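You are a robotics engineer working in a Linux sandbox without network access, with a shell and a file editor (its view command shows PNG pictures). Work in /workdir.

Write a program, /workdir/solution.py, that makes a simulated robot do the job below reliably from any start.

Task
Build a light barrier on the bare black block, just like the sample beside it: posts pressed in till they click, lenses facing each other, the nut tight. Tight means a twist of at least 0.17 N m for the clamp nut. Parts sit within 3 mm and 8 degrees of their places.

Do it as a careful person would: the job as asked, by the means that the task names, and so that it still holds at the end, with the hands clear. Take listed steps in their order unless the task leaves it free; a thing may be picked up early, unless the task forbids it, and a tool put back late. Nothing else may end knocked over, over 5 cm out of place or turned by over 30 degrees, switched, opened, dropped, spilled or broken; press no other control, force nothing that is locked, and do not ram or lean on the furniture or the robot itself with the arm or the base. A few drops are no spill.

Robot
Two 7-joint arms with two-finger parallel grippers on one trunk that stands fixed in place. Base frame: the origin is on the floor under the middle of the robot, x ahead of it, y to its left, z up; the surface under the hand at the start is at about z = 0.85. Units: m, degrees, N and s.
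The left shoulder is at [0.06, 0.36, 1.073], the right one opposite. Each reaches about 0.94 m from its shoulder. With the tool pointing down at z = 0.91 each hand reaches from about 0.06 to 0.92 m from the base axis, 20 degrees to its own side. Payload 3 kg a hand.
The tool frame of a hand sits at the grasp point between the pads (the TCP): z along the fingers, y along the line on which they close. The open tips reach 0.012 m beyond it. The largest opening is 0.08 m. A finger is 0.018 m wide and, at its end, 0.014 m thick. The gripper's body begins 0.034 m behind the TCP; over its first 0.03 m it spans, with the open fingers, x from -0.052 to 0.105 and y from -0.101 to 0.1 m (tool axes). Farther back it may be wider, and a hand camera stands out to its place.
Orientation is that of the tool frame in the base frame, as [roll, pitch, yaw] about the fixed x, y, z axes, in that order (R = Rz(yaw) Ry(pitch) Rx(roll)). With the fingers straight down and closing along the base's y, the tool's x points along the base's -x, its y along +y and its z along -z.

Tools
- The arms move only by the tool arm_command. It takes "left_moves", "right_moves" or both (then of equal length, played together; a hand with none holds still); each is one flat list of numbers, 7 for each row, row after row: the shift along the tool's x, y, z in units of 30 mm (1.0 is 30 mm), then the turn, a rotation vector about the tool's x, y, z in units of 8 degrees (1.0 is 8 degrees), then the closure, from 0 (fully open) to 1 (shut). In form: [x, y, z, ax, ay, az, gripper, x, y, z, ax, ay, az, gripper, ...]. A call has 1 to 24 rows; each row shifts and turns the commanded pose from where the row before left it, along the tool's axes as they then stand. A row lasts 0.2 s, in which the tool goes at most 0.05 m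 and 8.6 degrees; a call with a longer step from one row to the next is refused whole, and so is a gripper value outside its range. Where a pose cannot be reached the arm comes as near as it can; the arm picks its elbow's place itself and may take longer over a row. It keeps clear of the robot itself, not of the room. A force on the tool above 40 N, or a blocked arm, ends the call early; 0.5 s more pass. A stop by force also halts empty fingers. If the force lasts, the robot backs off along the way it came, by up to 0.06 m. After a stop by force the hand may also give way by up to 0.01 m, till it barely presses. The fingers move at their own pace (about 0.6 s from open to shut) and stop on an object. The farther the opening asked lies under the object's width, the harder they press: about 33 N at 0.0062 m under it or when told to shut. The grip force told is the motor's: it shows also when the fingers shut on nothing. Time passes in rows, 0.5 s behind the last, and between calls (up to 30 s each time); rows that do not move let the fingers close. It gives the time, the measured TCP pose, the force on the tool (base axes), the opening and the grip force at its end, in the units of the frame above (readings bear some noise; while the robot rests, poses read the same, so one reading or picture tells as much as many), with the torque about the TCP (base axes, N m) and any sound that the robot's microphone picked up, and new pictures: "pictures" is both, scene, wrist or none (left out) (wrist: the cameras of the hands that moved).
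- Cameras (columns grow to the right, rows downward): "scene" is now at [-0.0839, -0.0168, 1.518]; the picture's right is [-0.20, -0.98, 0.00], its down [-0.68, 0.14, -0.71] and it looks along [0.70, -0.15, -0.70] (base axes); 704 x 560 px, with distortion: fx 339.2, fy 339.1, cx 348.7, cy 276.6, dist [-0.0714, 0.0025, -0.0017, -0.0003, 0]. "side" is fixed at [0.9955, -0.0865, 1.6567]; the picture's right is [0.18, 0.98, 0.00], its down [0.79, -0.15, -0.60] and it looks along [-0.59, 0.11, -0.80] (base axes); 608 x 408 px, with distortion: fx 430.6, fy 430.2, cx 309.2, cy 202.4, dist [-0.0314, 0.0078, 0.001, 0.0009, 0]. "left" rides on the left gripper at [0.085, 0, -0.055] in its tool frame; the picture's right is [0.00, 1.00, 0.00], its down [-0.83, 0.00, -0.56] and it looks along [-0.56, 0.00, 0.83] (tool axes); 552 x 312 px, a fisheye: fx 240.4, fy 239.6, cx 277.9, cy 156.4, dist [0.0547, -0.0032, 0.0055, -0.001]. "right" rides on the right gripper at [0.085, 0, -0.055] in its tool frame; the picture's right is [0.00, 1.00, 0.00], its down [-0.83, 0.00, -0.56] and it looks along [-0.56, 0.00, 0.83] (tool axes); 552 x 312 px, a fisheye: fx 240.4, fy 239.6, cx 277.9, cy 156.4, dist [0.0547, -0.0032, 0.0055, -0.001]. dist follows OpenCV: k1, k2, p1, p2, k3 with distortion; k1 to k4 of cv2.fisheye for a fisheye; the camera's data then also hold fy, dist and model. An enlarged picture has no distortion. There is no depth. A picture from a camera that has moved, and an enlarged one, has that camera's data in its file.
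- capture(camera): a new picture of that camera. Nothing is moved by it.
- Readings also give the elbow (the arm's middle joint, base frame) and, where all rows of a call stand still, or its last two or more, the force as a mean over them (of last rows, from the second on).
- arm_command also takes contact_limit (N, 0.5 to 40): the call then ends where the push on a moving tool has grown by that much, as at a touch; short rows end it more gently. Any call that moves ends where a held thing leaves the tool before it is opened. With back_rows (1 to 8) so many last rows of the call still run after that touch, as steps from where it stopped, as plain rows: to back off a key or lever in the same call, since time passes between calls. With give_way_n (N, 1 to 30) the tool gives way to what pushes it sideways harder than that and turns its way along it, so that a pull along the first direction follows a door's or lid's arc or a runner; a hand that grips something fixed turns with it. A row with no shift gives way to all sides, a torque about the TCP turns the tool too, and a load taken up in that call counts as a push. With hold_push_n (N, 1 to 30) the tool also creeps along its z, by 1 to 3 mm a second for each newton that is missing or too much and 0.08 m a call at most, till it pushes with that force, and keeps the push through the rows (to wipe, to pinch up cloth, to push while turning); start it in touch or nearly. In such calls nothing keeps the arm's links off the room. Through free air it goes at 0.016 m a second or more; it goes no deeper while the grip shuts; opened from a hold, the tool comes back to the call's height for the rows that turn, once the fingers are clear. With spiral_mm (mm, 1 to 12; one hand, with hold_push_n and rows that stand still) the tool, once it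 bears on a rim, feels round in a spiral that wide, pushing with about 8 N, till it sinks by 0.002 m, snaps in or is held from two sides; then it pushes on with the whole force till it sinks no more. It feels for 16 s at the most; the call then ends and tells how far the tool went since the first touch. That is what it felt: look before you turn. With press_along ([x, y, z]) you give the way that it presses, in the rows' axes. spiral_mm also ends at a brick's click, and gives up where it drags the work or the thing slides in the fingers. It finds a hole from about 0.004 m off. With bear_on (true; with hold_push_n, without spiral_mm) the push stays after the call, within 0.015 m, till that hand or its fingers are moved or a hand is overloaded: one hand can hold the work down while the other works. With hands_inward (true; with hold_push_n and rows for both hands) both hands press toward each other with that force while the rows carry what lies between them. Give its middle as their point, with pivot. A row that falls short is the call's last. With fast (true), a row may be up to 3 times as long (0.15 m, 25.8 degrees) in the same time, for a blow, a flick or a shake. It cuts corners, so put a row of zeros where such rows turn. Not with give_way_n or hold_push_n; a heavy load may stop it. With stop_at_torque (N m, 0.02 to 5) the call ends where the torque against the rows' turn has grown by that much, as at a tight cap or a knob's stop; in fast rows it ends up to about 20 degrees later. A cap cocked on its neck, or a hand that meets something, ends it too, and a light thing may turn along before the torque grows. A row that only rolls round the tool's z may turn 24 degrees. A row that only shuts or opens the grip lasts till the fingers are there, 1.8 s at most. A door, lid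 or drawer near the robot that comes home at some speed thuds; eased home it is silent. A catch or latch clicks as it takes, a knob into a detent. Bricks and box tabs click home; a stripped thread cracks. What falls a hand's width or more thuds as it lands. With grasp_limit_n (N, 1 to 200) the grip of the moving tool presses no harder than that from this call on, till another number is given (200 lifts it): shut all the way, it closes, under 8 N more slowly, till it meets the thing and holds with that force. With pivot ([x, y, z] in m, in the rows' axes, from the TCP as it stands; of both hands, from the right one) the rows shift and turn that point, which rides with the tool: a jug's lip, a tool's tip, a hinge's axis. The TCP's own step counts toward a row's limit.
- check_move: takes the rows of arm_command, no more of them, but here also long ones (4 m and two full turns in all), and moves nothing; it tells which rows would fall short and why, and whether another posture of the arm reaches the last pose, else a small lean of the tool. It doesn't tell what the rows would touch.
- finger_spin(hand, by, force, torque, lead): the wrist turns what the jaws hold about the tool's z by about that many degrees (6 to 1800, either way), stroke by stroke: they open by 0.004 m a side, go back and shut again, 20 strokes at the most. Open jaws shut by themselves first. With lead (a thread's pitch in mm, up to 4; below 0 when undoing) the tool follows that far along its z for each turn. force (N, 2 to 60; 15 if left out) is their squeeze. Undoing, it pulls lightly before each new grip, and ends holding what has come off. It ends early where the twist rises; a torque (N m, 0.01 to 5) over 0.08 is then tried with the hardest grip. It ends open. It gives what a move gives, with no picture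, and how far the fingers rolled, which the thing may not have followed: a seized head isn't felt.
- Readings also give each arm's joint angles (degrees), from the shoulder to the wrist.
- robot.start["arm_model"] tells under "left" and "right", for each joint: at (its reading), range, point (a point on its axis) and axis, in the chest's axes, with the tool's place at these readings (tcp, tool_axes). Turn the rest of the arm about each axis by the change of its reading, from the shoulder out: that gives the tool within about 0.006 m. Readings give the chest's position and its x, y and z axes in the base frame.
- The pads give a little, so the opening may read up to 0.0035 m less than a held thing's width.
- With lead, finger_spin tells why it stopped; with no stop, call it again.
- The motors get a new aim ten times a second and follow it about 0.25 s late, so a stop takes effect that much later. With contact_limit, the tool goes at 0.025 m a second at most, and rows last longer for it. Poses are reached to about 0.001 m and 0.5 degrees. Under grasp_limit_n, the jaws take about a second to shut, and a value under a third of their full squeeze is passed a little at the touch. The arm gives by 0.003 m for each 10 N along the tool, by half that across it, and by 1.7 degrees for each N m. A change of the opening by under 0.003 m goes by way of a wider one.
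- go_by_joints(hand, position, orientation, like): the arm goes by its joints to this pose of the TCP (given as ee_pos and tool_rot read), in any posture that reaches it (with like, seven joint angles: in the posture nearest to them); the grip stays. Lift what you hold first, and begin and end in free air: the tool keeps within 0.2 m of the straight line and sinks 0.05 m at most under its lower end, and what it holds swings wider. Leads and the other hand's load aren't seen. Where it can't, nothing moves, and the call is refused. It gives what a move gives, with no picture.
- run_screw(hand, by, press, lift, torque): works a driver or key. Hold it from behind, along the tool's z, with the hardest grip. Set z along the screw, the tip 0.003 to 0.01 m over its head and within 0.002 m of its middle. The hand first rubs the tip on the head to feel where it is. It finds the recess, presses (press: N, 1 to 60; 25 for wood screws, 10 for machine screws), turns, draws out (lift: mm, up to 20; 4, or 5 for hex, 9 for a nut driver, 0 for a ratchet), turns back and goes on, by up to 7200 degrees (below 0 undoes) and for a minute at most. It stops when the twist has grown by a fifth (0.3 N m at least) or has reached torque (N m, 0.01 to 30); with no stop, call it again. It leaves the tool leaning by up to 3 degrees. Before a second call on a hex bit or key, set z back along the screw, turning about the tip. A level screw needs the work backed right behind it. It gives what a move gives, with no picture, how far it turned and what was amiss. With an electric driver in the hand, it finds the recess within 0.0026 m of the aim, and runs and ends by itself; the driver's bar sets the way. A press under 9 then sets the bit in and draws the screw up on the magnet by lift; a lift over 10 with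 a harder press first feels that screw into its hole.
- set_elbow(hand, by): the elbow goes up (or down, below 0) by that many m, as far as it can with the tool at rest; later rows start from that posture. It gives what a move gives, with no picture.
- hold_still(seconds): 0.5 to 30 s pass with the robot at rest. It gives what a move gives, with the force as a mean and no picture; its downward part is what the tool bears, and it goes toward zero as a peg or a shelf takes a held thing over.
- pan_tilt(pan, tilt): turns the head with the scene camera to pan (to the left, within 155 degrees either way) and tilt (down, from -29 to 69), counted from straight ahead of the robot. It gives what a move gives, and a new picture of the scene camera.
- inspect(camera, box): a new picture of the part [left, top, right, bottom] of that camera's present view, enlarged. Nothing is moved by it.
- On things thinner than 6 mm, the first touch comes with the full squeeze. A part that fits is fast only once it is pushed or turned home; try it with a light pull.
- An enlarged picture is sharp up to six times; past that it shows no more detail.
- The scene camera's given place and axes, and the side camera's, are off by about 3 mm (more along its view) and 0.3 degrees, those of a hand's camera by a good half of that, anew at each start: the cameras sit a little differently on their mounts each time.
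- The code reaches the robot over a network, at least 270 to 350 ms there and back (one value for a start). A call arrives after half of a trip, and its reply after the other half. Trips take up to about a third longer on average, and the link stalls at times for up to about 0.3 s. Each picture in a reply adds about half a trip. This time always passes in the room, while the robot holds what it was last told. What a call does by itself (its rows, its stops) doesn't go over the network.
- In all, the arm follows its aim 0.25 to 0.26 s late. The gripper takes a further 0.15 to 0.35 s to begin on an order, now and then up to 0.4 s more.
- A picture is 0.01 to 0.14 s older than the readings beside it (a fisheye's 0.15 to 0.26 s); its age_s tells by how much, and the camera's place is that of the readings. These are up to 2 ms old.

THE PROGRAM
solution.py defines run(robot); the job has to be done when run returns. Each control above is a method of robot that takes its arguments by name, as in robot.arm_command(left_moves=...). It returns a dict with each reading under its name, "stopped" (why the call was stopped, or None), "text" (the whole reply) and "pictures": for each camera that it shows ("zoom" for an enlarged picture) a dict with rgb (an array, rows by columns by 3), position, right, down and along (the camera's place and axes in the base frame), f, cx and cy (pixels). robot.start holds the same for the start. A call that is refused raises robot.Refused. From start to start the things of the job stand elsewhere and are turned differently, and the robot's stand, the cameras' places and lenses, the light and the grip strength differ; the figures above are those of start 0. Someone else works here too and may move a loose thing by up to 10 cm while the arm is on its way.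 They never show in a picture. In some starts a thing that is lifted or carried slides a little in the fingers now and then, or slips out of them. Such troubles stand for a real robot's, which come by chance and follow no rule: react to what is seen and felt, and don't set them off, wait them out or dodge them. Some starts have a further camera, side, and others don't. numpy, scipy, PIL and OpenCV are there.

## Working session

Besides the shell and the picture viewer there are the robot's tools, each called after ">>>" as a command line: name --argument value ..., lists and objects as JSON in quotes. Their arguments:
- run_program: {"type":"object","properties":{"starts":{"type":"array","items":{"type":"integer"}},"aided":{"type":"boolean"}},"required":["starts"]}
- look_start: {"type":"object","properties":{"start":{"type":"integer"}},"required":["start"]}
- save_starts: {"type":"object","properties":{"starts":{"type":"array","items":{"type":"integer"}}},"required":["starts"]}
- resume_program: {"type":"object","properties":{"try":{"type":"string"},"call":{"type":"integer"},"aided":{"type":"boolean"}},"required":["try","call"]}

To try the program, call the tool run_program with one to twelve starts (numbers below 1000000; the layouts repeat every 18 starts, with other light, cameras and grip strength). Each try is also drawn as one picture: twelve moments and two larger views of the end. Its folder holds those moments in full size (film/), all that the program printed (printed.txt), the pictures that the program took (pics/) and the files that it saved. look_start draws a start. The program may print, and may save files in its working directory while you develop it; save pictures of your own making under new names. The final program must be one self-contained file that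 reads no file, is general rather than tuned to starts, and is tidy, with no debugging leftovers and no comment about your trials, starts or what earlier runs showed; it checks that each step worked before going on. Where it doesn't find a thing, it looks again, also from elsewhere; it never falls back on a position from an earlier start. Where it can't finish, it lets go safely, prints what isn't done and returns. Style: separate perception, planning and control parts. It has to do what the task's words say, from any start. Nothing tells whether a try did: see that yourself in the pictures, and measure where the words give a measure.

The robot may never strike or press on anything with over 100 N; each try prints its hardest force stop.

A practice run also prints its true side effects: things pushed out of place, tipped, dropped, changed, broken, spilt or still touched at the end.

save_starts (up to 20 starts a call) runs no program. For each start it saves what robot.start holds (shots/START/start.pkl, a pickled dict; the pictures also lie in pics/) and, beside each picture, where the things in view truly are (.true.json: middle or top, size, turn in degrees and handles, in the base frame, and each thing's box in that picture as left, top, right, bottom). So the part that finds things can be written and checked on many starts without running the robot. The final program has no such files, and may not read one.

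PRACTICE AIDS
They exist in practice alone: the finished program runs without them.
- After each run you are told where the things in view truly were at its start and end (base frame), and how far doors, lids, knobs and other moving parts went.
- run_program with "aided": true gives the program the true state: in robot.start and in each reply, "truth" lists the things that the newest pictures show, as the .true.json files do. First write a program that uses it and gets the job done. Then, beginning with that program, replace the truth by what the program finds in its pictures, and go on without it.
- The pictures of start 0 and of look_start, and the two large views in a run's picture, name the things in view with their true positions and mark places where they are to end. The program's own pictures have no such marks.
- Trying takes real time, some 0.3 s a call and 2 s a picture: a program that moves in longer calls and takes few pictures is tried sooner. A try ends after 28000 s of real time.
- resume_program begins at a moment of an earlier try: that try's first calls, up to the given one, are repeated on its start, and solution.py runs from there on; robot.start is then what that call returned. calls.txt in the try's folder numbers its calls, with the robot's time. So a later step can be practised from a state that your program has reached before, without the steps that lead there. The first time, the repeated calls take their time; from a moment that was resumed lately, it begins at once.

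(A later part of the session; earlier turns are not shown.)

```bash
cd /workdir; sed -n 1,340p src/c_plan.py
```

```text
# ======================================================================================
# Planning
# ======================================================================================

SHOULDERS = {'left': np.array([60, 360, 1073.0]), 'right': np.array([60, -360, 1073.0])}
MIRROR = {'left': 1, 'right': -1}
FINGERS_DOWN = frame(pitch=180)
CAMERA_MOUNT = frame(85, 0, -55, yaw=90, roll=-34.235)
UPPER_ARM, FOREARM = 326.6, 392.8
WIND_LIMIT = 147            # how far the last joint may turn from the middle of its range
BEND_LIMIT = -20            # how far the joint before it may bend back
STRETCH_LIMIT = 710         # how far the wrist may be from the shoulder
TILT_LIMIT = 72             # how far the fingers may point away from straight down
OPEN = 80.0
FINGERTIP = np.array([9, 14, 12])   # its outer corner when the fingers are shut
FINGER_ROOM = 12            # how much wider than a part the fingers open
NOWHERE = np.zeros((0, 3))


# ---- The arms and the hands ----------------------------------------------------------------

def tool_pose(x, y, z, heading, lean=0.0):
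    """Fingers down and leaning towards `heading`, which is also the way the hand's camera looks."""
    return frame(x, y, z, heading, -lean) @ FINGERS_DOWN


def parking_pose(side):
    return tool_pose(360, 430 * MIRROR[side], TABLE + 300, 0)


def ready_pose(side):
    return tool_pose(630, 150 * MIRROR[side], TABLE + 230, 0)


def easy_posture(side, tool):
    """Rough joint angles for a pose with the fingers down, with the elbow straight up."""
    return [-MIRROR[side] * bearing(side, tool[:3, 3]), 10, 0, 100, 0, 70, wind_of(side, tool) - 45]


def backed_off(tool, distance):
    """The pose from which the pads come down to this one without moving sideways."""
    return frame(*distance * unit([0, 0, 1] - tool[2, 1] * tool[:3, 1])) @ tool


def heading_of(tool):
    return np.degrees(np.arctan2(-tool[0, 1], tool[1, 1]))


def bearing(side, point):
    return np.degrees(np.arctan2(*(point[:2] - SHOULDERS[side][:2])[::-1]))


def wind_of(side, tool):
    """About how far the last joint stands from the middle of its range."""
    return wrap(MIRROR[side] * (heading_of(tool) - bearing(side, tool[:3, 3])) + 45)


def heading_at(side, point, wind):
    return bearing(side, point) + MIRROR[side] * (wind - 45)


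def wrist_of(side, tool):
    """The way from the shoulder to the wrist, and how far the last joint is from the middle of its range."""
    axis = tool[:3, 2]
    reach = tool[:3, 3] - 207 * axis - SHOULDERS[side]
    outward = reach - (reach @ axis) * axis
    outward /= norm(outward)
    roll = np.degrees(np.arctan2(-outward @ tool[:3, 1], -outward @ tool[:3, 0]))
    return reach - 88 * outward, max(abs(wrap(MIRROR[side] * roll + 45)), abs(wind_of(side, tool)))


def bend_of(wrist, tool):
    """About how far the fingers point inward from the line of the forearm, with the elbow straight up."""
    stretch = norm(wrist)
    dip = np.arccos((stretch ** 2 + FOREARM ** 2 - UPPER_ARM ** 2) / (2 * stretch * FOREARM))
    outward = np.arctan2(tool[:2, 2] @ wrist[:2] / norm(wrist[:2]), -tool[2, 2])
    return 78 - np.degrees(dip - np.arcsin(wrist[2] / stretch) + outward)


def strain(side, tool):
    """How awkward a pose is for an arm: 0 where it is easy, infinite where it is out of reach."""
    wrist, wind = wrist_of(side, tool)
    stretch, tilt = norm(wrist), 180 - tilt_of(tool)
    if not 235 < stretch < STRETCH_LIMIT or wind > WIND_LIMIT or tilt > TILT_LIMIT:
        return np.inf
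    bend = bend_of(wrist, tool)
    if bend < BEND_LIMIT:
        return np.inf
    return (max(stretch - 680, 270 - stretch, 0) / 25 + max(wind - 125, 0) / 20 + max(10 - bend, 0) / 8
            + tilt / 45 + max(tilt - 45, 0) / 8)


def hand_boxes(opening, stroke=0):
    """The room that a hand takes up, as (low, high) corners in the tool's frame: fingers, then body.

    The fingers may open further by `stroke`.
    """
    shut, wide = opening / 2, (opening + stroke) / 2
    fingers = [((-9, shut, -10), (9, wide + 14, 12)), ((-11, shut, -34), (11, wide + 26, -10))]
    fingers += [((x0, -y1, z0), (x1, -y0, z1)) for (x0, y0, z0), (x1, y1, z1) in fingers]
    body = [((-22, -103, -60), (22, 103, -36)), ((-30, -103, -105), (30, 103, -60)), ((-53, -21, -105), (0, 21, -38)),
            ((65, -16, -80), (106, 16, -34)), ((0, -7, -105), (80, 7, -60)), ((-65, -65, -295), (65, 65, -105))]
    return np.array(fingers + body, float)


def headroom(pose, boxes):
    """How high above the table the lowest corner of these boxes is."""
    return pose[2, 3] + np.minimum(boxes[:, 0] * pose[2, :3], boxes[:, 1] * pose[2, :3]).sum(1).min() - TABLE


def clears_table(tool, boxes):
    return headroom(tool, boxes[:4]) >= 0.9 and headroom(tool, boxes[4:]) >= 3.5


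def gaps(points, pose, boxes):
    """The least distance, up to 15, from the points to each of the boxes given in the frame `pose`."""
    local = np.float32(pose[:3, :3].T @ points.T - (pose[:3, 3] @ pose[:3, :3])[:, None])
    lows, highs = np.float32(boxes).transpose(1, 0, 2)[..., None]
    local = local[:, ((local > lows.min(0) - 15) & (local < highs.max(0) + 15)).all(0)]
    local = np.ascontiguousarray(local)
    outside = local - np.clip(local, lows, highs)
    return np.sqrt((outside * outside).sum(1).min(1, initial=15 ** 2))


def awkwardness(side, tool, width, obstacles, margin, stroke=FINGER_ROOM):
    """How awkward it is to come down to this pose round a part; infinite if it cannot be done.

    The fingers would like to keep `margin` away from the obstacles.
    """
    boxes = hand_boxes(width, stroke)
    if not clears_table(tool, boxes):
        return np.inf
    cost = max(strain(side, tool), strain(side, raised(tool, max(TABLE + 125 - tool[2, 3], 0))))
    leaning = tool[2, 2] > -0.999
    for height in (0, 15, 30, 50) if leaning else (0,):
        if cost == np.inf:
            return cost
        room = gaps(obstacles, backed_off(tool, height), boxes)
        if room[:4].min() < 1.2 or room[4:].min() < 3.5:
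            return np.inf
        if height == 0:
            tips, body = headroom(tool, boxes[:4]), min(headroom(tool, boxes[4:]), *room[4:])
            cost += max(3 - tips, 0) / 4 + max(10 - body, 0) / 3 + max(margin - room[:4].min(), 0) ** 2 / 5
    if leaning and norm(obstacles - SHOULDERS[side] - wrist_of(side, tool)[0], axis=1).min() < 100:
        return np.inf
    return cost


# ---- The things on the table ---------------------------------------------------------------

def surface(box, spacing=5.0):
    """Points on the faces of a box."""
    points = grid(*(np.linspace(low, high, int((high - low) / spacing) + 2) for low, high in zip(*box)))
    return points[(np.isclose(points, box[0]) | np.isclose(points, box[1])).any(1)]


BLOCK_POINTS = np.concatenate([surface(BLOCK, 7), *map(surface, BLOCK_FITTINGS)])
HOLDER_POINTS = np.concatenate([surface(HOLDER), *map(surface, HOLDER_FITTINGS)])
PART_POINTS = {part: surface(part.box) for part in (*COLOURED_PARTS, POST)}


@dataclass
class World:
    """What is known of the things on the table."""
    block: np.ndarray = None
    sample: np.ndarray = None
    holder: np.ndarray = None
    design: list = field(default_factory=lambda: [*CLAMP, *zip(HEADS, HEAD_SEATS)])    # the sample's parts and seats
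    mounted: list = field(default_factory=list)                 # those of them that are on the block
    loose: dict = field(default_factory=dict)                   # part: its pose; a post only if out of the holder
    stocked: list = field(default_factory=lambda: list(HOLDER_SEATS))
    clutter: np.ndarray = field(default_factory=NOWHERE.copy)   # points on other things
    bare_table: np.ndarray = field(default_factory=NOWHERE.copy)
    mishaps: list = field(default_factory=list)                 # poses of the tool at which a step failed

    def placed(self, but=None):
        """Every part that is not in a hand, with its pose, but for the one at the pose `but`."""
        parts = list(self.loose.items())
        for base, seats in ((self.block, self.mounted), (self.sample, self.design),
                            (self.holder, [(POST, seat) for seat in self.stocked])):
            parts += [(part, base @ seat) for part, seat in seats if base is not None]
        return [(part, pose) for part, pose in parts if but is None or apart(pose, but) > 2]

    def bases(self):
        """The pose, the body, the fittings and the points of the block, the sample and the holder."""
        shapes = [(BLOCK, BLOCK_FITTINGS, BLOCK_POINTS)] * 2 + [(HOLDER, HOLDER_FITTINGS, HOLDER_POINTS)]
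        return [(pose, *shape) for pose, shape in zip((self.block, self.sample, self.holder), shapes)
                if pose is not None]

    def obstacles(self, but=None):
        return np.concatenate([self.clutter, *(carry(pose, points) for pose, *_, points in self.bases()),
                               *(carry(pose, PART_POINTS[part]) for part, pose in self.placed(but))])

    def controller(self):
        """Points on top of the controller."""
        return self.clutter[self.clutter[:, 2] > TABLE + 120]

    def solids(self, but):
        """The corners of the parts, the fittings, the sample, and the controller with its plugs."""
        solids = [carry(pose, corners_of(box)) for pose, _, fittings, _ in self.bases() for box in fittings]
        solids += [carry(pose, part.hull) for part, pose in self.placed(but)]
        solids.append(carry(self.sample, corners_of(BLOCK + [[-2, -2, 0], [2, 2, 0]])))
        surround = np.concatenate([ring(0, 0, 0, 25, 8), ring(0, 0, -95, 65, 8), ring(0, 0, -130, 65, 8)])
        return solids + [(self.controller()[:, None] + surround).reshape(-1, 3)] * bool(len(self.controller()))

    def opaque_parts(self, but=None):
        return [carry(pose, part.hull) for part, pose in self.placed(but) if part is not POST]

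    def rivals(self, part):
        """The corners of the other parts that have about the colour of this loose one."""
        return [carry(pose, other.hull) for other, pose in self.placed(self.loose.get(part))
                if other is part or {other, part} == {AMPLIFIER, NUT}]

    def take(self, part, pose):
        """Notes that the part at this pose is now in a hand."""
        if self.loose.pop(part, None) is None:
            self.stocked = [seat for seat in self.stocked if apart(self.holder @ seat, pose) > 10]

    def shift_rough_places(self, shift):
        """Corrects what has only been seen from afar."""
        self.sample, self.holder = frame(*shift) @ self.sample, frame(*shift) @ self.holder
        self.loose = {part: frame(*shift) @ pose for part, pose in self.loose.items()}
        self.clutter, self.bare_table = self.clutter + shift, self.bare_table + shift


# ---- Routes and views ----------------------------------------------------------------------

def between(side, start, end, step=40.0, turn=8.0):
    """Poses on the straight way from `start` to `end`, turning the way that the wrist allows."""
    winds = wind_of(side, start), wind_of(side, end)
    leans = [Rotation.from_matrix((frame(yaw=-heading_of(pose)) @ pose)[:3, :3]) for pose in (start, end)]
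    change = (leans[1] * leans[0].inv()).as_rotvec()
    swing = MIRROR[side] * (winds[1] - winds[0]) + bearing(side, end[:3, 3]) - bearing(side, start[:3, 3])
    if apart(start, end) < 60 and twist(start, end) < 20:
        swing = wrap(swing)
    count = int(max(apart(start, end) / step, (abs(swing) + np.degrees(norm(change))) / turn)) + 1
    poses = []
    for share in np.arange(1, count + 1) / count:
        pose = frame(*(start[:3, 3] + share * (end[:3, 3] - start[:3, 3])), heading_of(start) + share * swing)
        pose[:3, :3] = pose[:3, :3] @ (Rotation.from_rotvec(share * change) * leans[0]).as_matrix()
        poses.append(pose)
    return poses


def through(side, corners, step, turn):
    """Poses on the way through the corners. Each corner comes twice, so that the arm does not cut it."""
    poses = [corners[0]]
    for corner in corners[1:]:
        if apart(poses[-1], corner) > 0.5 or twist(poses[-1], corner) > 0.5:
            poses += between(side, poses[-1], corner, step, turn) + [corner]
    return poses


def plan_route(side, start, goal, obstacles, opening, load=None):
    """Waypoints up, across and down, as low as is clear of things.

    `load` is the part in the hand and its pose in the tool's frame.
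    """
    boxes = hand_boxes(opening)

    def clear(tool):
        shapes = [(tool, boxes)] + ([(tool @ load[1], load[0].box[None])] if load else [])
        return all(headroom(*shape) > 20 and gaps(obstacles, *shape).min() > 11 for shape in shapes)

    def overstretch(corners):
        return max(norm(wrist_of(side, pose)[0]) for pose in through(side, corners, 20, 8)) - STRETCH_LIMIT - 3

    inward = unit(SHOULDERS[side][:2] - (start[:2, 3] + goal[:2, 3]) / 2)
    for height in min(start[2, 3], goal[2, 3]) + np.arange(0, 260, 8):
        first, last = (raised(pose, max(height - pose[2, 3], 0)) for pose in (start, goal))
        if clear(first) and clear(last):
            bends = [frame(*bend * inward) for bend in (0, 30, 60, 100, 150)]
            ways = [[first, bend @ first, bend @ last, last] for bend in bends]
            corners = next((way for way in ways if overstretch(way) < 0), ways[-1])
            if all(map(clear, through(side, corners, 12, 7))):
                return [start, *corners, goal]
    raise Trouble(f'there is no clear way for the {side} hand')


def viewpoints(side, point, heading, height, obstacles):
    """Yields (tool, cost) for the poses, turned by steps from `heading`, from which a hand sees a point."""
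    boxes = hand_boxes(OPEN)
    inward = unit(SHOULDERS[side][:2] - point[:2])
    others = obstacles[norm(obstacles - point, axis=1) > 30] - point
    for turn, back in itertools.product(range(-180, 180, 15), (0, 25, 50, 75, 100, 130, -30, -60)):
        tool = tool_pose(*(point[:2] + back * inward), point[2] + height, heading + turn)
        while gaps(obstacles, tool, boxes).min() < 12:
            tool = raised(tool, 8)
        camera = tool @ CAMERA_MOUNT
        right, down, ahead = carry(inv(camera), point)
        if (abs(right) < 0.5 * ahead and -0.3 < down / ahead < 0.33
                and max(strain(side, tool), strain(side, raised(tool, 30))) < np.inf):
            sight = unit(camera[:3, 3] - point)
            depth = others @ sight
            blocking = np.sum((depth > 0) & (norm(others - depth[:, None] * sight, axis=1) < 12))
            yield tool, abs(back) + 100 * bool(blocking) + min(blocking, 60)


def best_view(side, views):
    tool, _ = min(views, key=lambda view: view[1], default=(None, None))
    if tool is None:
        raise NoView(f'the {side} hand cannot get a view')
    return tool


def plan_look(side, point, heading, height, obstacles):
    """A pose, turned as nearly to `heading` as may be, from which a hand sees the point."""
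    return best_view(side, ((tool, cost + abs(wrap(heading_of(tool) - heading)))
                            for tool, cost in viewpoints(side, point, heading, height, obstacles)))


def plan_fresh_look(side, now, point, height, obstacles, pictures):
    """A pose, not far for the wrist from `now`, from which a hand sees a point otherwise than in the pictures."""
    def staleness(tool):
        sight = unit((tool @ CAMERA_MOUNT)[:3, 3] - point)
        return 400 * max([0.7 - norm(sight - unit(picture.eye - point)) for picture in pictures] + [0])

    def effort(tool):
        return abs(wind_of(side, tool) - wind_of(side, now)) / 10 + abs(wind_of(side, tool)) / 8

    return best_view(side, ((tool, cost + staleness(tool) + effort(tool))
                            for tool, cost in viewpoints(side, point, heading_of(now), height, obstacles)))


def search_places(world, middle):
    """Places on the table round a point, in widening rings. The inner ones come twice."""
    inner = [middle, *ring(*middle, 110, 6)]
    table = np.concatenate([world.bare_table, *(carry(pose, points) for pose, *_, points in world.bases())])
    return [place for place in [middle, *inner, *ring(*middle, 220, 11), *inner]
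            if norm((table - place)[:, :2], axis=1).min() < 60
            and norm((world.controller() - place)[:, :2], axis=1).min(initial=99) > 50]


def quarters(area):
    """Four overlapping pieces of an area."""
    halves = [((low, low + 0.6 * (high - low)), (high - 0.6 * (high - low), high)) for low, high in area]
    return list(itertools.product(*halves))
```

```bash
cd /workdir; sed -n 341,643p src/c_plan.py
```

```text
# ---- Grasps and transfers ------------------------------------------------------------------

LEANS = (0, 8, -8, 15, -15, 22, -22, 29, -29, 35, -35, 43, -43)
DEPTHS = (8, 6, 4.5, 3, 1, -2)      # how far the fingertips reach below a part's core
SHIFTS = (0, 4, -4, 8, -8, 15, -15, 22, -22)
SKEWS = (0, 20, -20, 35, -35)
TIPPINGS = [tool_pose(0, 0, 0, 0, lean) for lean in (22, 29, 35, 47, -43, -49, -55, -61, -68)]


@dataclass(frozen=True, eq=False)
class Grasp:
    in_part: np.ndarray     # the tool's pose in the part's frame
    lean: float
    width: float
    cost: float
    square: bool            # the pads lie flat on the part's body, so that it can be placed exactly
    skew: bool              # they meet its edges, which only serves to fetch it out of a corner


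@functools.lru_cache(None)
def grasps_of(part, face):
    """The ways to hold a part that lies on this face, the plainest first."""
    is_round = part is NUT and face in (0, 5)
    grasps = []
    for turn, skew in itertools.product(range(0, 360, 30 if is_round else 90), SKEWS[:1 if is_round else None]):
        laid = frame(yaw=turn) @ FACES[face] @ frame(*-np.array(part.core))
        body, hull = carry(laid, part.corners), carry(laid, part.hull)
        length, width, _ = np.ptp(hull, axis=0)
        cos, sin = np.cos(np.radians(skew)), abs(np.sin(np.radians(skew)))
        across = min(width * cos + length * sin, (width + 18 * sin) / cos)
        square = not skew and width < np.ptp(body[:, 1]) + 0.5
        flank = body[body[:, 1] > body[:, 1].max() - 1, 2].max()    # how high its side reaches above the core
        room = max(np.ptp(body[:, 0]) / 2 - 4.5, 4) if square else 0 if skew else 4
        depths = [depth for depth in DEPTHS if depth + flank >= 4.5 and hull[:, 2].min() < -depth - 1]
        for shift, depth, lean in itertools.product([at for at in SHIFTS if abs(at) <= room], depths, LEANS):
            height = 12 * np.cos(np.radians(lean)) + 9 * abs(np.sin(np.radians(lean))) - depth
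            tool = tool_pose(shift, hull[:, 1].max() - width / 2, height, skew, lean)
            cost = (across / 15 + 12 / (depth + flank) + abs(shift) / 6 + (abs(lean) + 5 * bool(lean)) / 12
                    + 4 * (not square) + abs(skew) / 10)
            if carry(inv(tool), hull)[:, 2].min() > -33 and across + 6 < OPEN:
                grasps.append(Grasp(inv(laid) @ tool, lean, across, cost, square, bool(skew)))
    return sorted(grasps, key=lambda grasp: grasp.cost)


def seating_grasps(part, face):
    """Those ways to hold a part on this face in which it could be stood upright."""
    grasps = [grasp for lying_on in {0, face} for grasp in grasps_of(part, lying_on)
              if grasp.square and tilt_of(grasp.in_part) > 180 - TILT_LIMIT
              and tilt_of(FACES[face] @ grasp.in_part) > 180 - TILT_LIMIT]
    return sorted(grasps, key=lambda grasp: grasp.cost)


@dataclass
class Transfer:
    side: str
    grasp: Grasp
    source: np.ndarray
    target: np.ndarray
    cost: float
    final: bool = False     # the target is the part's seat
    dragged: bool = False   # the fingers stay shut and draw the part along under their tips


def cheapest(transfers):
    return min(filter(None, transfers), key=lambda transfer: transfer.cost, default=None)


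def varied(holds, count=10):
    """The cheapest holds that differ in the hand or in the way it points, the plainest grasp first."""
    kept = []
    for hold in sorted(holds, key=lambda hold: hold[2]):
        if len(kept) < count and all(hold[0] != side or twist(hold[1].in_part, grasp.in_part) > 10
                                     for side, grasp, *_ in kept):
            kept.append(hold)
    return sorted(kept, key=lambda hold: hold[1].cost)


def alike(part, pose):
    """The poses that put a part in the same place."""
    turns = {NUT: range(0, 360, 45), POST: (0, 180)}.get(part, (0,))
    return [pose @ frame(yaw=turn) for turn in turns]


def sits_in(part, pose, seat, play):
    """Whether a part stands in its seat, or at most `play` above it."""
    x, y, z = (pose - seat)[:3, 3]
    askew = tilt_of(pose) if part is NUT else twist(pose, nearest(pose, alike(part, seat)))
    return np.hypot(x, y) < 2.5 and -2 < z < play and askew < 4 + play


def free_spots(world, obstacles, near, count):
    """Bare places on the table, some way apart and well away from tall things, the nearest first."""
    room = np.where(obstacles[:, 2] > TABLE + 70, 100, 42)
    chosen = []
    for spot in world.bare_table[np.argsort(norm(world.bare_table - near, axis=1))]:
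        if (len(chosen) < count and all(norm(spot - other) > 35 for other in chosen)
                and np.all(norm(obstacles[:, :2] - spot[:2], axis=1) > room)):
            chosen.append(spot)
    return chosen


def toppled(part, turn):
    """The turn in which a part comes to rest if it is let go in this one, or None if that is unsure."""
    pitches = np.arange(-120, 121)
    x, _, z = carry(turn, part.hull - part.centre).T
    slopes = np.diff((np.outer(np.sin(np.radians(pitches)), x) - np.outer(np.cos(np.radians(pitches)), z)).max(1))
    rests = []
    for start in (114, 126):
        way = 1 if slopes[start] < 0 else -1
        rests.append(pitches[start] + way * np.argmax(way * slopes[start::way] > 0))
    return frame(pitch=max(rests)) @ turn if np.ptp(rests) < 3 else None


@functools.lru_cache(None)
def tumbles(part, face, grasp):
    """Lists (turn, drop, cost): ways to let a part go so far tipped that it comes to rest nearer to upright."""
    ways, boxes = [], hand_boxes(0)
    for tool in () if grasp.skew else TIPPINGS:
        turn = tool @ inv(grasp.in_part)
        turn[:3, 3] = 0
        tool = part.laid(turn) @ grasp.in_part
        drop = max(4.5 - headroom(tool, boxes[4:]), 1.5 - headroom(tool, boxes[:4]), 0)
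        landing = toppled(part, turn) if drop < 13 else None
        if landing is not None and (tilt_of(landing) < 5 or tilt_of(landing) < tilt_of(FACES[face]) - 60):
            ways.append((turn, drop, 4 + twist(turn, landing) / 15 + drop / 4 + tilt_of(landing) / 9))
    return ways


class Move:
    """Works out how to take a part from where it lies towards its seat."""

    def __init__(self, part, source, seat, world, side_costs):
        self.part, self.source, self.seat, self.world, self.side_costs = part, source, seat, world, side_costs
        self.face = face_of(source)
        self.yaw = yaw_of(part.levelled(source) @ inv(FACES[self.face]))
        self.obstacles = world.obstacles(but=source)

    def cost_at(self, side, tool, width, margin, stroke=FINGER_ROOM):
        """How awkward a pose is, and all the more if it has failed before."""
        cost = awkwardness(side, tool, width, self.obstacles, margin, stroke)
        if cost < np.inf:
            cost += 4 * sum(apart(tool, other) < 15 and twist(tool, other) < 25 for other in self.world.mishaps) ** 2
        return cost

    def holds(self, pose, grasps, margin):
        """Yields (side, grasp, cost) for each way to have the fingers round the part at `pose`."""
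        for grasp, (side, side_cost) in itertools.product(grasps, self.side_costs.items()):
            cost = side_cost + grasp.cost + self.cost_at(side, pose @ grasp.in_part, grasp.width, margin)
            if cost < np.inf:
                yield side, grasp, cost

    def best_transfer(self, source, holds, targets, margin):
        """The easiest way to take the part from `source` to one of `targets` with one of the holds, or None."""
        best = Transfer(None, None, source, None, np.inf)
        for side, grasp, cost in holds:
            if grasp.cost >= best.cost:
                break
            for target in targets if cost < best.cost else ():
                place = target @ grasp.in_part
                total = (cost + self.cost_at(side, place, grasp.width, margin)
                         + abs(wind_of(side, place) - wind_of(side, source @ grasp.in_part)) / 400)
                if total < best.cost:
                    best = Transfer(side, grasp, source, target, total)
        return best if best.side else None

    def direct(self):
        """A transfer straight to the seat, or None."""
        picks = self.holds(self.source, seating_grasps(self.part, self.face), 6)
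        transfer = self.best_transfer(self.source, picks, alike(self.part, self.seat), 2.4)
        return transfer and replace(transfer, final=True)

    def detour(self):
        """A transfer to a bare place from where the way is easier, or None. Its cost covers all the way."""
        picks = list(self.holds(self.source, grasps_of(self.part, self.face), 6))
        spots = free_spots(self.world, self.obstacles, (self.source[:3, 3] + self.seat[:3, 3]) / 2, 16)
        return cheapest([self.relay(varied(picks), spots), self.tumble(picks, spots) if self.face else None])

    def ways_on(self):
        """The holds by which the part could go on if it lay free, with the cost of all but taking it."""
        lying = self.part.laid(FACES[self.face])

        def usable(grasps):
            return [grasp for grasp in grasps if clears_table(lying @ grasp.in_part, hand_boxes(grasp.width))]

        ways = [hold for seat in alike(self.part, self.seat)[:2]
                for hold in varied(self.holds(seat, usable(seating_grasps(self.part, self.face)), 2.4))]
        ways += varied([(side, grasp, side_cost + grasp.cost + extra + 3) for side, side_cost in self.side_costs.items()
                        for grasp in usable(grasps_of(self.part, self.face) if self.face else ())
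                        for _, _, extra in tumbles(self.part, self.face, grasp)], 4)
        return sorted(ways, key=lambda way: way[2])

    def relay(self, picks, spots):
        """Lays the part down on the same face, where it is easiest to go on with."""
        ways, best = self.ways_on(), None
        for spot, yaw in itertools.product(spots, range(0, 360, 30)):
            first = self.best_transfer(self.source, picks, [self.part.laid(FACES[self.face], spot, yaw)], 6)
            for side, grasp, cost in ways if first else ():
                if best and first.cost + cost + 0.3 > best.cost:
                    break
                cost += first.cost + self.cost_at(side, first.target @ grasp.in_part, grasp.width, 6)
                if cost + 0.3 < (best.cost if best else np.inf):
                    best = replace(first, cost=cost)
        return best

    def tumble(self, picks, spots):
        """Tips the part on to a face that is nearer to upright."""
        ways = [(side, grasp, cost + extra, turn, drop) for side, grasp, cost in picks
                for turn, drop, extra in tumbles(self.part, self.face, grasp)]
        return cheapest(
            self.best_transfer(self.source, [(side, grasp, cost)], [
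                raised(self.part.laid(turn, spot, yaw), drop) for spot in spots for yaw in range(0, 360, 30)], 12)
            for side, grasp, cost, turn, drop in varied(ways, 6))

    def ways_out(self):
        """Yields (shift, cost) for the ways to slide the part, on its level, to where it can be grasped."""
        part, source = self.part, self.source
        grasps = [grasp for grasp in grasps_of(part, self.face) if not grasp.skew]
        grasps = grasps[::len(grasps) // 120 + 1]
        bottom = carry(source, part.hull)[:, 2].min()
        walls, core = self.obstacles[self.obstacles[:, 2] > bottom + 2.5], part.box[None] + [[1.5], [-1.5]]
        for direction in carry(frame(yaw=self.yaw), ring(0, 0, 0, 1, 16)):
            for length in range(4, 81, 4):
                target = frame(*length * direction) @ source
                borne = bottom < TABLE + 20 or on_block(part.middle(target), self.world.block, 8)
                if not borne or gaps(walls, target, core).min() == 0:
                    break
                if length in (8, 16, 28, 44, 60, 80):
                    costs = [cost for *_, cost in itertools.islice(self.holds(target, grasps, 8), 8)]
                    if costs:
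                        yield length * direction, length / 25 + min(costs)

    def touches(self):
        """Yields (side, tool, cost) for the ways to set the shut fingertips on top of the part."""
        part, source = self.part, self.source
        middle, body = part.middle(source), carry(source, surface([part.corners.min(0), part.corners.max(0)]))
        spots = carry(source, part.centre + 0.35 * np.ptp(part.corners, axis=0) * grid(*[(-1, 0, 1)] * 3))
        leans = [(0, 0), *itertools.product((12, 24, 36), range(0, 360, 45))]
        for spot, turn, (lean, way) in itertools.product(spots[spots[:, 2] > middle[2] + 1], range(0, 360, 30), leans):
            top = body[norm((body - spot)[:, :2], axis=1) < (6 if lean else 15), 2].max()
            tool = tool_pose(*spot[:2], top, self.yaw + turn + way, lean) @ frame(yaw=way)
            tool = tool @ frame(*np.sign(tool[2, :3].round(2)) * FINGERTIP)
            for side, side_cost in self.side_costs.items():
                cost = side_cost + norm((spot - middle)[:2]) / 6 + lean / 12 + self.cost_at(side, tool, 0, 4, 0)
                if cost < np.inf:
                    yield side, tool, cost

    def drag(self):
        """A way to draw the part out of a tight spot, or None."""
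        touches, best = sorted(self.touches(), key=lambda touch: touch[2]), None
        ways_out = sorted(self.ways_out() if touches else (), key=lambda way: way[1])
        for (shift, rest), (side, tool, cost) in itertools.product(ways_out, touches[:150]):
            if cost + rest < (best.cost if best else np.inf):
                way = [frame(*share * shift) @ tool for share in np.linspace(0, 1, int(norm(shift) / 15) + 2)[1:]]
                cost += rest + max(self.cost_at(side, pose, 0, 4, 0) for pose in way)
                if cost < (best.cost if best else np.inf):
                    touch = Grasp(inv(self.source) @ tool, 0, 0, 0, False, False)
                    best = Transfer(side, touch, self.source, frame(*shift) @ self.source, cost, dragged=True)
        return best


def plan_step(part, sources, seat, world, side_costs):
    """The next transfer that brings a part from one of the sources towards its seat."""
    moves = [Move(part, source, seat, world, side_costs) for source in sources]
    best = cheapest(move.direct() for move in moves)
    if best is None or best.cost > 11:
        detour = cheapest(move.detour() for move in moves)
        best = detour if best is None or detour and detour.cost + 2 < best.cost else best
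    if best is None or best.cost > 30:
        best = cheapest(move.drag() for move in moves) or best
    if best is None:
        raise Trouble(f'there is no way to take hold of the {part.name}')
    return best


def plan_put_down(side, tool, load, width, world):
    """A pose on the bare table at which to be rid of the part in a hand, or None."""
    part, held = load
    obstacles = world.obstacles()
    spots = free_spots(world, obstacles, tool[:3, 3], 12)
    for drop, face in itertools.product((0, 6, 12, 24), FACES):
        targets = [raised(part.laid(face, spot, yaw), drop) for spot in spots for yaw in range(0, 360, 30)]
        costs = [awkwardness(side, target @ inv(held), width, obstacles, 12) + apart(target, tool) / 100
                 + abs(wind_of(side, target @ inv(held)) - wind_of(side, tool)) / 200 for target in targets]
        if min(costs, default=np.inf) < np.inf:
            return targets[int(np.argmin(costs))]
    return None


def plan_nut_grip(stroke, world, side_costs):
    """The side and the pose with which to begin a clockwise stroke on the nut."""
    nut = world.block @ NUT_SEAT
    obstacles, place = world.obstacles(but=nut), carry(nut, (0, 0, NUT_GRIP))
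    options = []
    for side, wind in itertools.product(side_costs, range(-140, 141, 10)):
        start = tool_pose(*place, heading_at(side, place, wind))
        costs = [awkwardness(side, start @ frame(yaw=angle), NUT_WIDTH - 2, obstacles, 6)
                 for angle in np.linspace(0, stroke, stroke // 10 + 1)]
        options.append((max(costs) + side_costs[side], side, start))
    cost, side, start = min(options, key=lambda option: option[0])
    if cost == np.inf:
        raise Trouble('there is no room to turn the nut')
    return side, start
```

```bash
cd /workdir; sed -n 1,310p src/e_job.py
```

```text
# ======================================================================================
# The job
# ======================================================================================

ATTEMPTS = 10
TORQUES = 3 * [0.28] + 2 * [0.25] + 5 * [0.22]    # N m: well above what is asked, and less if the pads slip


class Scout:
    """Moves the cameras about, and keeps the world up to date with what they see."""

    def __init__(self, robot, hands):
        self.robot, self.hands = robot, hands
        self.world = World()
        self.scene = Camera(robot, 'scene')
        self.fixed_cameras = [self.scene] + [Camera(robot, name) for name in robot.start['pictures'] if name == 'side']
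        self.calibrated = []
        self.busy = None

    def park(self):
        for hand in self.hands.values():
            if apart(hand.aim, parking_pose(hand.side)) > 10:
                hand.travel(parking_pose(hand.side), self.world.obstacles())
        self.busy = None

    def call(self, side):
        """Returns a hand, with its arm in an easy posture and the other arm out of the way."""
        hand = self.hands[side]
        if side != self.busy or hand.cramped:
            self.park()
            hand.unfold()
            self.busy = side
        return hand

    def side_costs(self):
        """What it costs to use each hand: changing hands takes time."""
        return {side: int(side != self.busy) for side in self.calibrated or self.hands}

    def hand_for(self, point):
        costs = self.side_costs()
        return self.call(min(costs, key=lambda side: costs[side] + max(norm(point - SHOULDERS[side]) - 700, 0) / 30))

    def look(self, hand, point, radius, but=None):
        """A picture from where the hand is. The part at the pose `but` does not count as being in the way."""
        picture = hand.look(point, radius)
        picture.hidden = picture.cover(hand.bodies() + self.world.opaque_parts(but), 3)
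        return picture

    def look_from(self, hand, tool, point, radius, but=None):
        hand.travel(tool, self.world.obstacles())
        if hand.opening < OPEN and not hand.load:
            hand.release(OPEN)
        return self.look(hand, point, radius, but)

    def view(self, hand, point, heading, height, radius):
        """A picture of a point from above, looking as nearly along `heading` as the arm can."""
        return self.look_from(hand, plan_look(hand.side, point, heading, height, self.world.obstacles()), point, radius)

    def fresh_view(self, point, earlier, height, radius, but=None):
        """A picture of a point from another side than the `earlier` ones."""
        hand = self.hand_for(point)
        tool = plan_fresh_look(hand.side, hand.aim, point, height, self.world.obstacles(), earlier[-3:])
        return self.look_from(hand, tool, point, radius, but)

    def sight(self, picture, part, near, reach, ruled_out=NOWHERE):
        world = self.world
        return find_part(picture, part, near, reach, (world.block, world.sample), world.rivals(part), ruled_out)

    # ---- The whole table ----

    def clear_view(self):
        self.park()
        self.scene.full_view = self.robot.pan_tilt(pan=0, tilt=49)['pictures']['scene']

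    def overviews(self):
        """Pictures of the table, each from a new place or of a new piece of it."""
        self.clear_view()
        for camera in self.fixed_cameras:
            for area in [WORK_AREA] + quarters(WORK_AREA):
                yield camera.overview(area)
        pictures = []
        for area in 3 * quarters(WORK_AREA if self.world.block is None else around(self.world.block[:3, 3], 260)):
            pictures.append(self.fresh_view(np.append(np.mean(area, 1), TABLE), pictures[len(pictures) % 4::4], 220, 220))
            yield pictures[-1]

    def survey(self, parts, ruled_out=NOWHERE):
        """Looks over the table till the block, the sample, the holder and these parts are all found."""
        world = self.world
        ruled_out = np.concatenate([ruled_out, world.controller()])
        for picture in self.overviews():
            self.find_bases(picture)
            for part in parts if world.block is not None else ():
                if part not in world.loose:
                    sighting = self.sight(picture, part, world.block[:3, 3], KIT_REACH, ruled_out)
                    world.loose.update({part: sighting.pose} if sighting else {})
            if len(world.bases()) == 3 and all(part in world.loose for part in parts):
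                return
        raise Trouble('some of the kit is nowhere to be seen')

    def find_bases(self, picture):
        world = self.world

        def found(pose, score):
            return pose if score > 0.5 else None

        if world.sample is None:
            world.sample = found(*search_sample(picture, WORK_AREA))
        if world.sample is not None and world.block is None:
            world.block = found(*search_block(picture, WORK_AREA, world.mounted, [world.sample]))
        if world.block is not None and world.holder is None:
            world.holder = found(*search_holder(picture, WORK_AREA, [world.sample, world.block]))

    def take_stock(self):
        """Finds the kit and the bare table, and calibrates the hands' cameras on the block."""
        world = self.world
        world.block = world.sample = world.holder = None
        world.loose.clear()
        self.clear_view()
        overview = self.scene.overview(WORK_AREA)
        world.clutter = find_controller(overview)
        self.survey(COLOURED_PARTS)
        known = world.opaque_parts() + [carry(pose, corners_of(body)) for pose, body, *_ in world.bases()]
        world.clutter = np.concatenate([world.clutter, find_cables(overview, known)])
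        world.bare_table = find_bare_table(overview, [carry(pose, part.hull) for part, pose in world.loose.items()])
        from_afar = fit_block([overview], world.block).pose
        self.calibrated = [side for side in ('right', 'left') if self.calibrate(self.call(side))]
        if not self.calibrated:
            raise Trouble('the block does not show clearly')
        if apart(from_afar, world.block) < 25:
            world.shift_rough_places((world.block - from_afar)[:3, 3])
            self.scene.shift += (world.block - from_afar)[:3, 3]

    # ---- The block, the sample and the holder ----

    def block_views(self, hand, reach):
        """Yields (picture, fit) for views from several sides in which the block shows clearly."""
        world = self.world
        for wind, height in ((-85, 95), (5, 75), (95, 115), (45, 100), (-45, 120), (-125, 85)):
            middle = carry(world.block, (0, 0, 35))
            try:
                picture = self.view(hand, middle, heading_at(hand.side, middle, wind), height + reach - 40, reach + 50)
            except NoView:
                continue
            fit = locate_block(picture, around(middle, reach), world.mounted, [world.sample])
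            if fit.share > 0.4 and fit.matched > 35:
                world.block = fit.pose
                yield picture, fit

    def calibrate(self, hand):
        """Finds how the hand's camera sits, from three views of the block. Returns whether that worked."""
        views = list(itertools.islice(self.block_views(hand, 40), 3))
        if len(views) < 3:
            return False
        pictures = [picture for picture, _ in views]
        mount = fit_camera_mount(pictures, [fit.pose for _, fit in views])
        if mount.share < 0.4:
            return False
        hand.camera.correction = hand.camera.correction @ mount.pose
        for picture in pictures:
            picture.camera = picture.camera @ mount.pose
        self.world.block = fit_block(pictures, self.world.block).pose
        return True

    def examine_block(self, hand):
        """Measures the block from where the hand is, or searches for it if it is not where it was."""
        world = self.world
        middle = carry(world.block, (0, 0, 35))
        sight = (hand.pose @ CAMERA_MOUNT)[:3, 3] - middle
        if sight[2] < 0.45 * norm(sight):   # too flat a view to go by
            return
        fit = fit_block([self.look(hand, middle, 80)], world.block, (3, 2, 1.2, 0.7))
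        if fit.share < 0.35:
            if next(self.block_views(hand, 120), None) is None:
                raise Trouble('the block is not where it was')
        elif fit.matched >= 25:
            world.block = fit.pose

    def examine_sample(self):
        """Reads from the sample what is to be built."""
        world = self.world
        middle = carry(world.sample, (0, 0, 70))
        for turn in (90, 40, 140, 0, 180):
            picture = self.view(self.hand_for(middle), middle, yaw_of(world.sample) + turn, 90, 100)
            picture.hidden[:] = 0
            reading = read_sample(picture, search_sample(picture, around(middle, 30))[0])
            if reading:
                world.sample, world.design = reading
                return
        raise Trouble('the sample does not show clearly')

    def examine_holder(self):
        world = self.world
        pictures = []
        for attempt in range(6):
            middle = carry(world.holder, (0, 0, 10))
            pictures.append(self.fresh_view(middle, pictures, 110, 80))
            rough, score = search_holder(pictures[-1], around(middle, 30))
            fit = fit_holder(pictures[-1], nearest(world.holder, (rough, rough @ frame(yaw=180))))
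            if score > 0.45 and fit.share > 0.35:
                world.holder = fit.pose
                return
            if attempt % 2:
                self.seek_holder()
        raise Trouble('the post holder does not show clearly')

    def seek_holder(self):
        world = self.world
        for picture in self.overviews():
            pose, score = search_holder(picture, around(world.holder[:3, 3], 150), [world.sample, world.block])
            if score > 0.5:
                world.holder = nearest(world.holder, (pose, pose @ frame(yaw=180)))
                return

    # ---- The loose parts ----

    def sources_of(self, part):
        """The exact poses at which such a part can be had."""
        world = self.world
        if part is not POST:
            return [self.examine_part(part)]
        if POST in world.loose:
            return [self.examine_post()]
        self.examine_holder()
        return [world.holder @ seat for seat in world.stocked]

    def examine_part(self, part):
        """The exact pose of a coloured part. If it is not where it should be, it is searched for."""
        world = self.world
        ruled_out = NOWHERE
        for _ in range(4):
            if part not in world.loose:
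                self.survey([part], ruled_out)
            if self.measure_part(part):
                return world.loose[part]
            ruled_out = np.vstack([ruled_out, part.middle(world.loose.pop(part))])
        raise Trouble(f'the {part.name} does not show clearly')

    def measure_part(self, part):
        """Looks at a coloured part from several sides. Returns whether it has become clear how it lies."""
        world = self.world
        pictures, sightings, misses = [], [], 0
        while len(pictures) < 8 and misses < 2:
            middle = part.middle(world.loose[part])
            height, radius = (75, 60) if sightings else (115, 100)
            pictures.append(self.fresh_view(middle, pictures, height, radius, world.loose[part]))
            sighting = self.sight(pictures[-1], part, middle, radius)
            misses = 0 if sighting else misses + 1
            if sighting:
                sightings = sightings[-2:] + [sighting]
                fit = locate_part(sightings, part) if len(sightings) > 1 else None
                agreed = fit is not None and fit.share > 0.8 - 0.045 * len(pictures)
                pose = orient_part([seen.picture for seen in sightings], part, fit.pose) if agreed else None
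                world.loose[part] = pose if pose is not None else fit.pose if agreed else sighting.pose
                self.note_neighbours(pictures[-1], part, middle)
                if pose is not None:
                    return True
        return False

    def note_neighbours(self, picture, part, near):
        """Brings the poses of the other coloured parts in a picture up to date."""
        world = self.world
        picture = copy.copy(picture)
        picture.hidden = np.zeros_like(picture.hidden)
        for other in [other for other in world.loose if other not in (part, POST)]:
            sighting = self.sight(picture, other, near, 130)
            fit = sighting and fit_part([picture], other, sighting.pose)
            if fit and fit.share > (0.45 if apart(fit.pose, world.loose[other]) > 10 else 0.7):
                world.loose[other] = fit.pose

    def examine_post(self):
        """Finds a post that is out of the holder, first where it should be and then round about."""
        world = self.world
        for place in search_places(world, np.append(POST.middle(world.loose[POST])[:2], TABLE + 25)):
            with contextlib.suppress(NoView):
                pose, score = self.seek_post(place, 110, 100, 100)
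                for _ in range(3):
                    if score < POST_MAY_SHOW:
                        break
                    place = POST.middle(pose)
                    pose, score = self.seek_post(place, 85, 60, 20)
                    if norm(POST.middle(pose) - place) < 15:
                        if score > POST_SHOWS:
                            world.loose[POST] = POST.settled(pose)
                            return world.loose[POST]
                        break
        raise Hopeless('a post is nowhere to be seen')

    def seek_post(self, near, height, radius, reach):
        """The best pose for a post in views of a place from all round, and how clearly it shows."""
        world = self.world
        pictures = []
        for _ in range(4):
            pictures.append(self.fresh_view(near, pictures, height, radius))
            self.note_neighbours(pictures[-1], POST, near)
        for picture in pictures:
            hide_other_lines(picture, near, world.solids(but=world.loose[POST]),
                             [(world.block, BLOCK), (world.holder, HOLDER)])
        return locate_post(pictures, near, reach)

    def recheck(self, hand, part, source):
        """The pose of a part that the hand is about to take, if it has not been moved."""
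        world = self.world
        if part not in world.loose:
            fit = fit_holder(self.look(hand, carry(world.holder, (0, 0, 10)), 60), world.holder)
            if fit.share < 0.25 or fit.share > 0.6 and apart(fit.pose, world.holder) > 4:
                raise Trouble('the post holder is not where it was')
            if fit.share > 0.6:
                source, world.holder = fit.pose @ inv(world.holder) @ source, fit.pose
```

```bash
cd /workdir; sed -n 311,594p src/e_job.py
```

```text
        elif part is not POST:
            fit = fit_part([hand.look(part.middle(source), 45)], part, source)
            if fit.share < 0.35 or apart(fit.pose, source) > 4:
                raise Trouble(f'the {part.name} is not where it was')
            source = world.loose[part] = fit.pose
        return source

    def examine_load(self, hand):
        """Notes it if a coloured part has slid or swung in the fingers."""
        part, held = hand.load
        if part is not POST:
            believed = hand.pose @ held
            picture = hand.look(part.middle(believed), 0.5 * norm(np.ptp(part.hull, axis=0)) + 12)
            fit = fit_held(picture, part, hand.pose, believed)
            if fit.share > 0.5 and (norm(part.middle(fit.pose) - part.middle(believed)) > 1.1
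                                    or twist(fit.pose, believed) > 2):
                hand.load = part, inv(hand.pose) @ fit.pose

    def height_above(self, hand, part, seat):
        """How far above a seat on the block a coloured part stands, or infinite if it does not show there."""
        pose = self.world.block @ seat
        picture = self.look(hand, part.middle(pose), 45, pose)
        fit = fit_part([picture], part, pose, SCREWING)
        return fit.values[2] if fit.share > 0.4 else np.inf


class Builder:
    """Takes the parts to the block, one after the other."""

    def __init__(self, robot):
        self.hands = {side: Hand(robot, side) for side in SHOULDERS}
        self.scout = Scout(robot, self.hands)
        self.world = self.scout.world
        self.tight = False

    def build(self):
        self.persist(self.scout.take_stock)
        self.persist(self.scout.examine_sample)
        self.persist(self.scout.examine_holder)
        for part, seat in self.world.design:
            self.persist(self.mount, part, seat)
            if part is NUT:
                self.persist(self.run_nut_down)
        self.persist(self.tighten_nut)

    def persist(self, step, *arguments):
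        for attempts_left in reversed(range(ATTEMPTS)):
            try:
                self.free_hands()
                return step(*arguments)
            except Trouble as trouble:
                if not attempts_left:
                    raise
                print(f'Trying again: {trouble}.')

    def free_hands(self):
        """Lays down what a hand still holds, and notes where a part has fallen."""
        for hand in self.hands.values():
            if hand.load:
                spot = plan_put_down(hand.side, hand.aim, hand.load, hand.width, self.world)
                self.set_down(hand, hand.load[0].resting(hand.pose @ hand.load[1]) if spot is None else spot)
            if hand.lost:
                part, pose = hand.lost
                self.world.loose[part], hand.lost = part.resting(pose), None
            if hand.opening == 0:
                hand.release()

    def finish(self):
        """Lets go of everything, takes the hands away and returns what is not done."""
        for step in (self.free_hands, self.free_hands, *[self.scout.clear_view] * 2):
            with contextlib.suppress(Trouble):
                step()
        missing = [part.name for part, seat in self.world.design
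                   if not any(seat is done for _, done in self.world.mounted)]
        return [f'the {name} is not in its place' for name in missing] + ['the nut is not tight'] * (not self.tight)

    # ---- Taking a part to its seat ----

    def mount(self, part, seat):
        world, scout = self.world, self.scout
        rest = raised(seat, THREAD_LENGTH * (part is NUT))
        for _ in range(8):
            sources = scout.sources_of(part)
            if part is not POST and sits_in(part, inv(world.block) @ sources[0], rest, 1.5):
                break
            transfer = plan_step(part, sources, world.block @ rest, world, scout.side_costs())
            hand = scout.call(transfer.side)
            if transfer.dragged:
                self.drag(hand, part, transfer)
                continue
            self.pick(hand, part, transfer)
            if not transfer.final:
                self.lift(hand)
                self.set_down(hand, transfer.target)
                continue
            self.insert(hand, part, transfer)
            # A post has clicked. A head is looked at anew, from the sides that show its lens.
            if part is POST or part not in HEADS and abs(scout.height_above(hand, part, inv(world.block) @ transfer.target)) < 2.5:
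                break
        else:
            raise Trouble(f'the {part.name} cannot be held in a way that suits its seat')
        world.loose.pop(part, None)
        world.mounted.append((part, seat))

    def pick(self, hand, part, transfer):
        world, grasp, source = self.world, transfer.grasp, transfer.source
        tool, place = source @ grasp.in_part, transfer.target @ grasp.in_part
        world.mishaps.append(tool)      # till the part is in the fingers
        hand.opening = min(grasp.width + FINGER_ROOM, OPEN)
        tips = headroom(tool, hand_boxes(hand.opening)[:4])
        hand.travel(backed_off(tool, carry(source, part.hull)[:, 2].max() - TABLE + 15 - tips), world.obstacles())
        if not hand.can_reach([tool, raised(tool, 50), raised(place, 50), place]):
            world.mishaps.append(place)
            self.scout.park()
            raise Trouble(f'the {hand.side} arm cannot take the {part.name} that way')
        source = self.scout.recheck(hand, part, source)
        if not hand.feel_to(backed_off(source @ grasp.in_part, max(6 - tips, 2))):
            raise Trouble(f'the fingers met something on their way to the {part.name}')
        source = self.scout.recheck(hand, part, source)
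        hand.settle(source @ grasp.in_part, 0.5)
        hand.shut()
        least = grasp.width if grasp.square else np.ptp(part.corners, axis=0).min()
        if not least - 3 < hand.width < grasp.width + 2:
            raise Trouble(f'the fingers did not close on the {part.name}')
        x, _, z = carry(inv(hand.pose), (source @ grasp.in_part)[:3, 3])
        hand.load = part, frame(x, 0, z) @ inv(grasp.in_part)
        world.take(part, source)
        world.mishaps.pop()

    def drag(self, hand, part, transfer):
        """Draws a part along under the shut fingertips."""
        tool = transfer.source @ transfer.grasp.in_part
        self.world.mishaps.append(tool)
        hand.opening = 0
        hand.travel(backed_off(tool, 25), self.world.obstacles())
        if not hand.feel_to(backed_off(tool, 3)):
            raise Trouble(f'the fingers met something on their way to the {part.name}')
        hand.settle(backed_off(tool, 3), 0.8)
        hand.press(4)
        hand.press(4, shift=(transfer.target - transfer.source)[:3, 3])
        self.world.loose[part] = transfer.target
        hand.withdraw()

    def lift(self, hand):
        """Lifts the part in the hand clear. If it is caught, it stays where it is."""
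        part, held = hand.load
        clear = raised(hand.aim, 25)
        if not (hand.feel_to(clear) or hand.feel_to(clear)):    # a first stop may only be a push that ends
            self.world.loose[part] = hand.pose @ held
            hand.release()
            raise Trouble(f'the {part.name} is caught')

    def set_down(self, hand, spot):
        part, held = hand.load
        hand.travel(raised(spot, 15) @ inv(held), self.world.obstacles())
        self.scout.examine_load(hand)
        if awkwardness(hand.side, spot @ inv(hand.load[1]), hand.width, self.world.obstacles(), 0) < np.inf:
            held = hand.load[1]
        hand.feel_to(raised(spot, -2) @ inv(held))
        self.world.loose[part] = part.resting(spot)
        hand.release()
        hand.withdraw()

    def insert(self, hand, part, transfer):
        """Presses the part in the hand into its seat and lets go."""
        world = self.world
        seat, source = inv(world.block) @ transfer.target, inv(world.block) @ transfer.source
        planned = transfer.target @ transfer.grasp.in_part
        engaged = sits_in(part, source, seat, ENTRY[part] - 1)
        hand.snapped = False
        for spiral in (2, 2, 4, 6):
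            if not engaged:
                self.lift(hand)
                self.approach(hand, part, seat, planned)
            if self.press_home(hand, part, seat, spiral):
                hand.release()
                if part is not POST:
                    world.loose[part] = world.block @ seat
                hand.withdraw()
                return
            if hand.hindered:
                break
            engaged = False
        world.mishaps.append(planned)
        self.lift(hand)
        raise Trouble(f'the {part.name} does not go into its seat')

    def approach(self, hand, part, seat, planned):
        """Brings the part in the hand to just above the place where it begins to engage."""
        world = self.world

        def above(height):
            return raised(world.block @ seat, height) @ inv(hand.load[1])

        hand.travel(above(ENTRY[part] + 18), world.obstacles())
        self.scout.examine_block(hand)
        self.scout.examine_load(hand)
        if ((apart(above(0), planned) > 6 or twist(above(0), planned) > 4)
                and awkwardness(hand.side, above(0), hand.width - 2, world.obstacles(), 0) == np.inf):
            raise Trouble(f'the {part.name} has to be taken hold of anew')
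        if apart(hand.aim, above(ENTRY[part] + 18)) > 10:
            hand.travel(above(ENTRY[part] + 18), world.obstacles())
        height = ENTRY[part] + 2.5
        if not hand.feel_to(above(height)):
            height += hand.pose[2, 3] - above(height)[2, 3] + 2.5
        self.scout.examine_load(hand)
        hand.settle(above(height), 0.4)

    def press_home(self, hand, part, seat, spiral):
        """Presses the part in the hand down. Returns whether it is home; a post tells that by its click."""
        def height():
            return (inv(self.world.block @ seat) @ hand.pose @ hand.load[1])[2, 3]

        if not (part is POST and hand.snapped):
            hand.press(6, spiral)
        if part is POST:
            if not hand.snapped and not hand.hindered and height() < ENTRY[POST]:
                hand.press(20)
            return hand.snapped
        self.scout.examine_load(hand)
        return abs(height()) < 2

    # ---- Turning the nut ----

    def reach_nut(self, stroke):
        """Brings open fingers round the nut. Returns the hand and the pose at which its strokes begin."""
        world = self.world
        side, start = plan_nut_grip(stroke, world, self.scout.side_costs())
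        hand = self.scout.call(side)
        hand.opening = NUT_WIDTH + 10
        hand.travel(raised(start, 35), world.obstacles())
        before = world.block
        self.scout.examine_block(hand)
        start = frame(*((world.block - before) @ NUT_SEAT)[:3, 3]) @ start
        if apart(hand.aim, raised(start, 35)) > 5 or not hand.feel_to(start):
            raise Trouble('the fingers did not get round the nut')
        return hand, start

    @staticmethod
    def grip_nut(hand, start, force):
        """Turns back to the beginning of a stroke and takes hold of the nut."""
        turned = (heading_of(start) - heading_of(hand.aim) + 30) % 360 - 30
        if turned > 1:
            hand.roll(-turned, 24)
        hand.settle(start, 0.5)
        hand.shut(force)
        if abs(hand.width - NUT_WIDTH) > 3:
            raise Trouble('the fingers did not close on the nut')

    def run_nut_down(self):
        """Spins the nut down its thread with a light grip, till it meets the strap."""
        hand, start = self.reach_nut(240)
        for stroke in range(14):
            self.grip_nut(hand, start, 8)
            met = hand.twist_against(0.08, 240, 20)
            hand.release(10)
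            if (met or stroke > 8) and abs(self.scout.height_above(hand, NUT, NUT_SEAT)) < 1:
                hand.withdraw()
                return
        raise Trouble('the nut does not go down')

    def tighten_nut(self):
        """Turns the nut with the hardest grip, till two grips have met the torque."""
        hand, start = self.reach_nut(36)
        met = 0
        for torque in TORQUES:
            self.grip_nut(hand, start, 200)
            met += hand.twist_against(torque, 36, 1.5)
            hand.release(10)
            if met == 2:
                self.tight = True
                hand.withdraw()
                return
        raise Trouble('the nut does not get tight')


def run(robot):
    builder = Builder(robot)
    try:
        builder.build()
    except (Trouble, Hopeless, robot.Refused) as trouble:
        print(f'Giving up: {trouble}.')
    undone = builder.finish()
    print(f'Not done: {"; ".join(undone)}.' if undone else 'The light barrier is built.')
```

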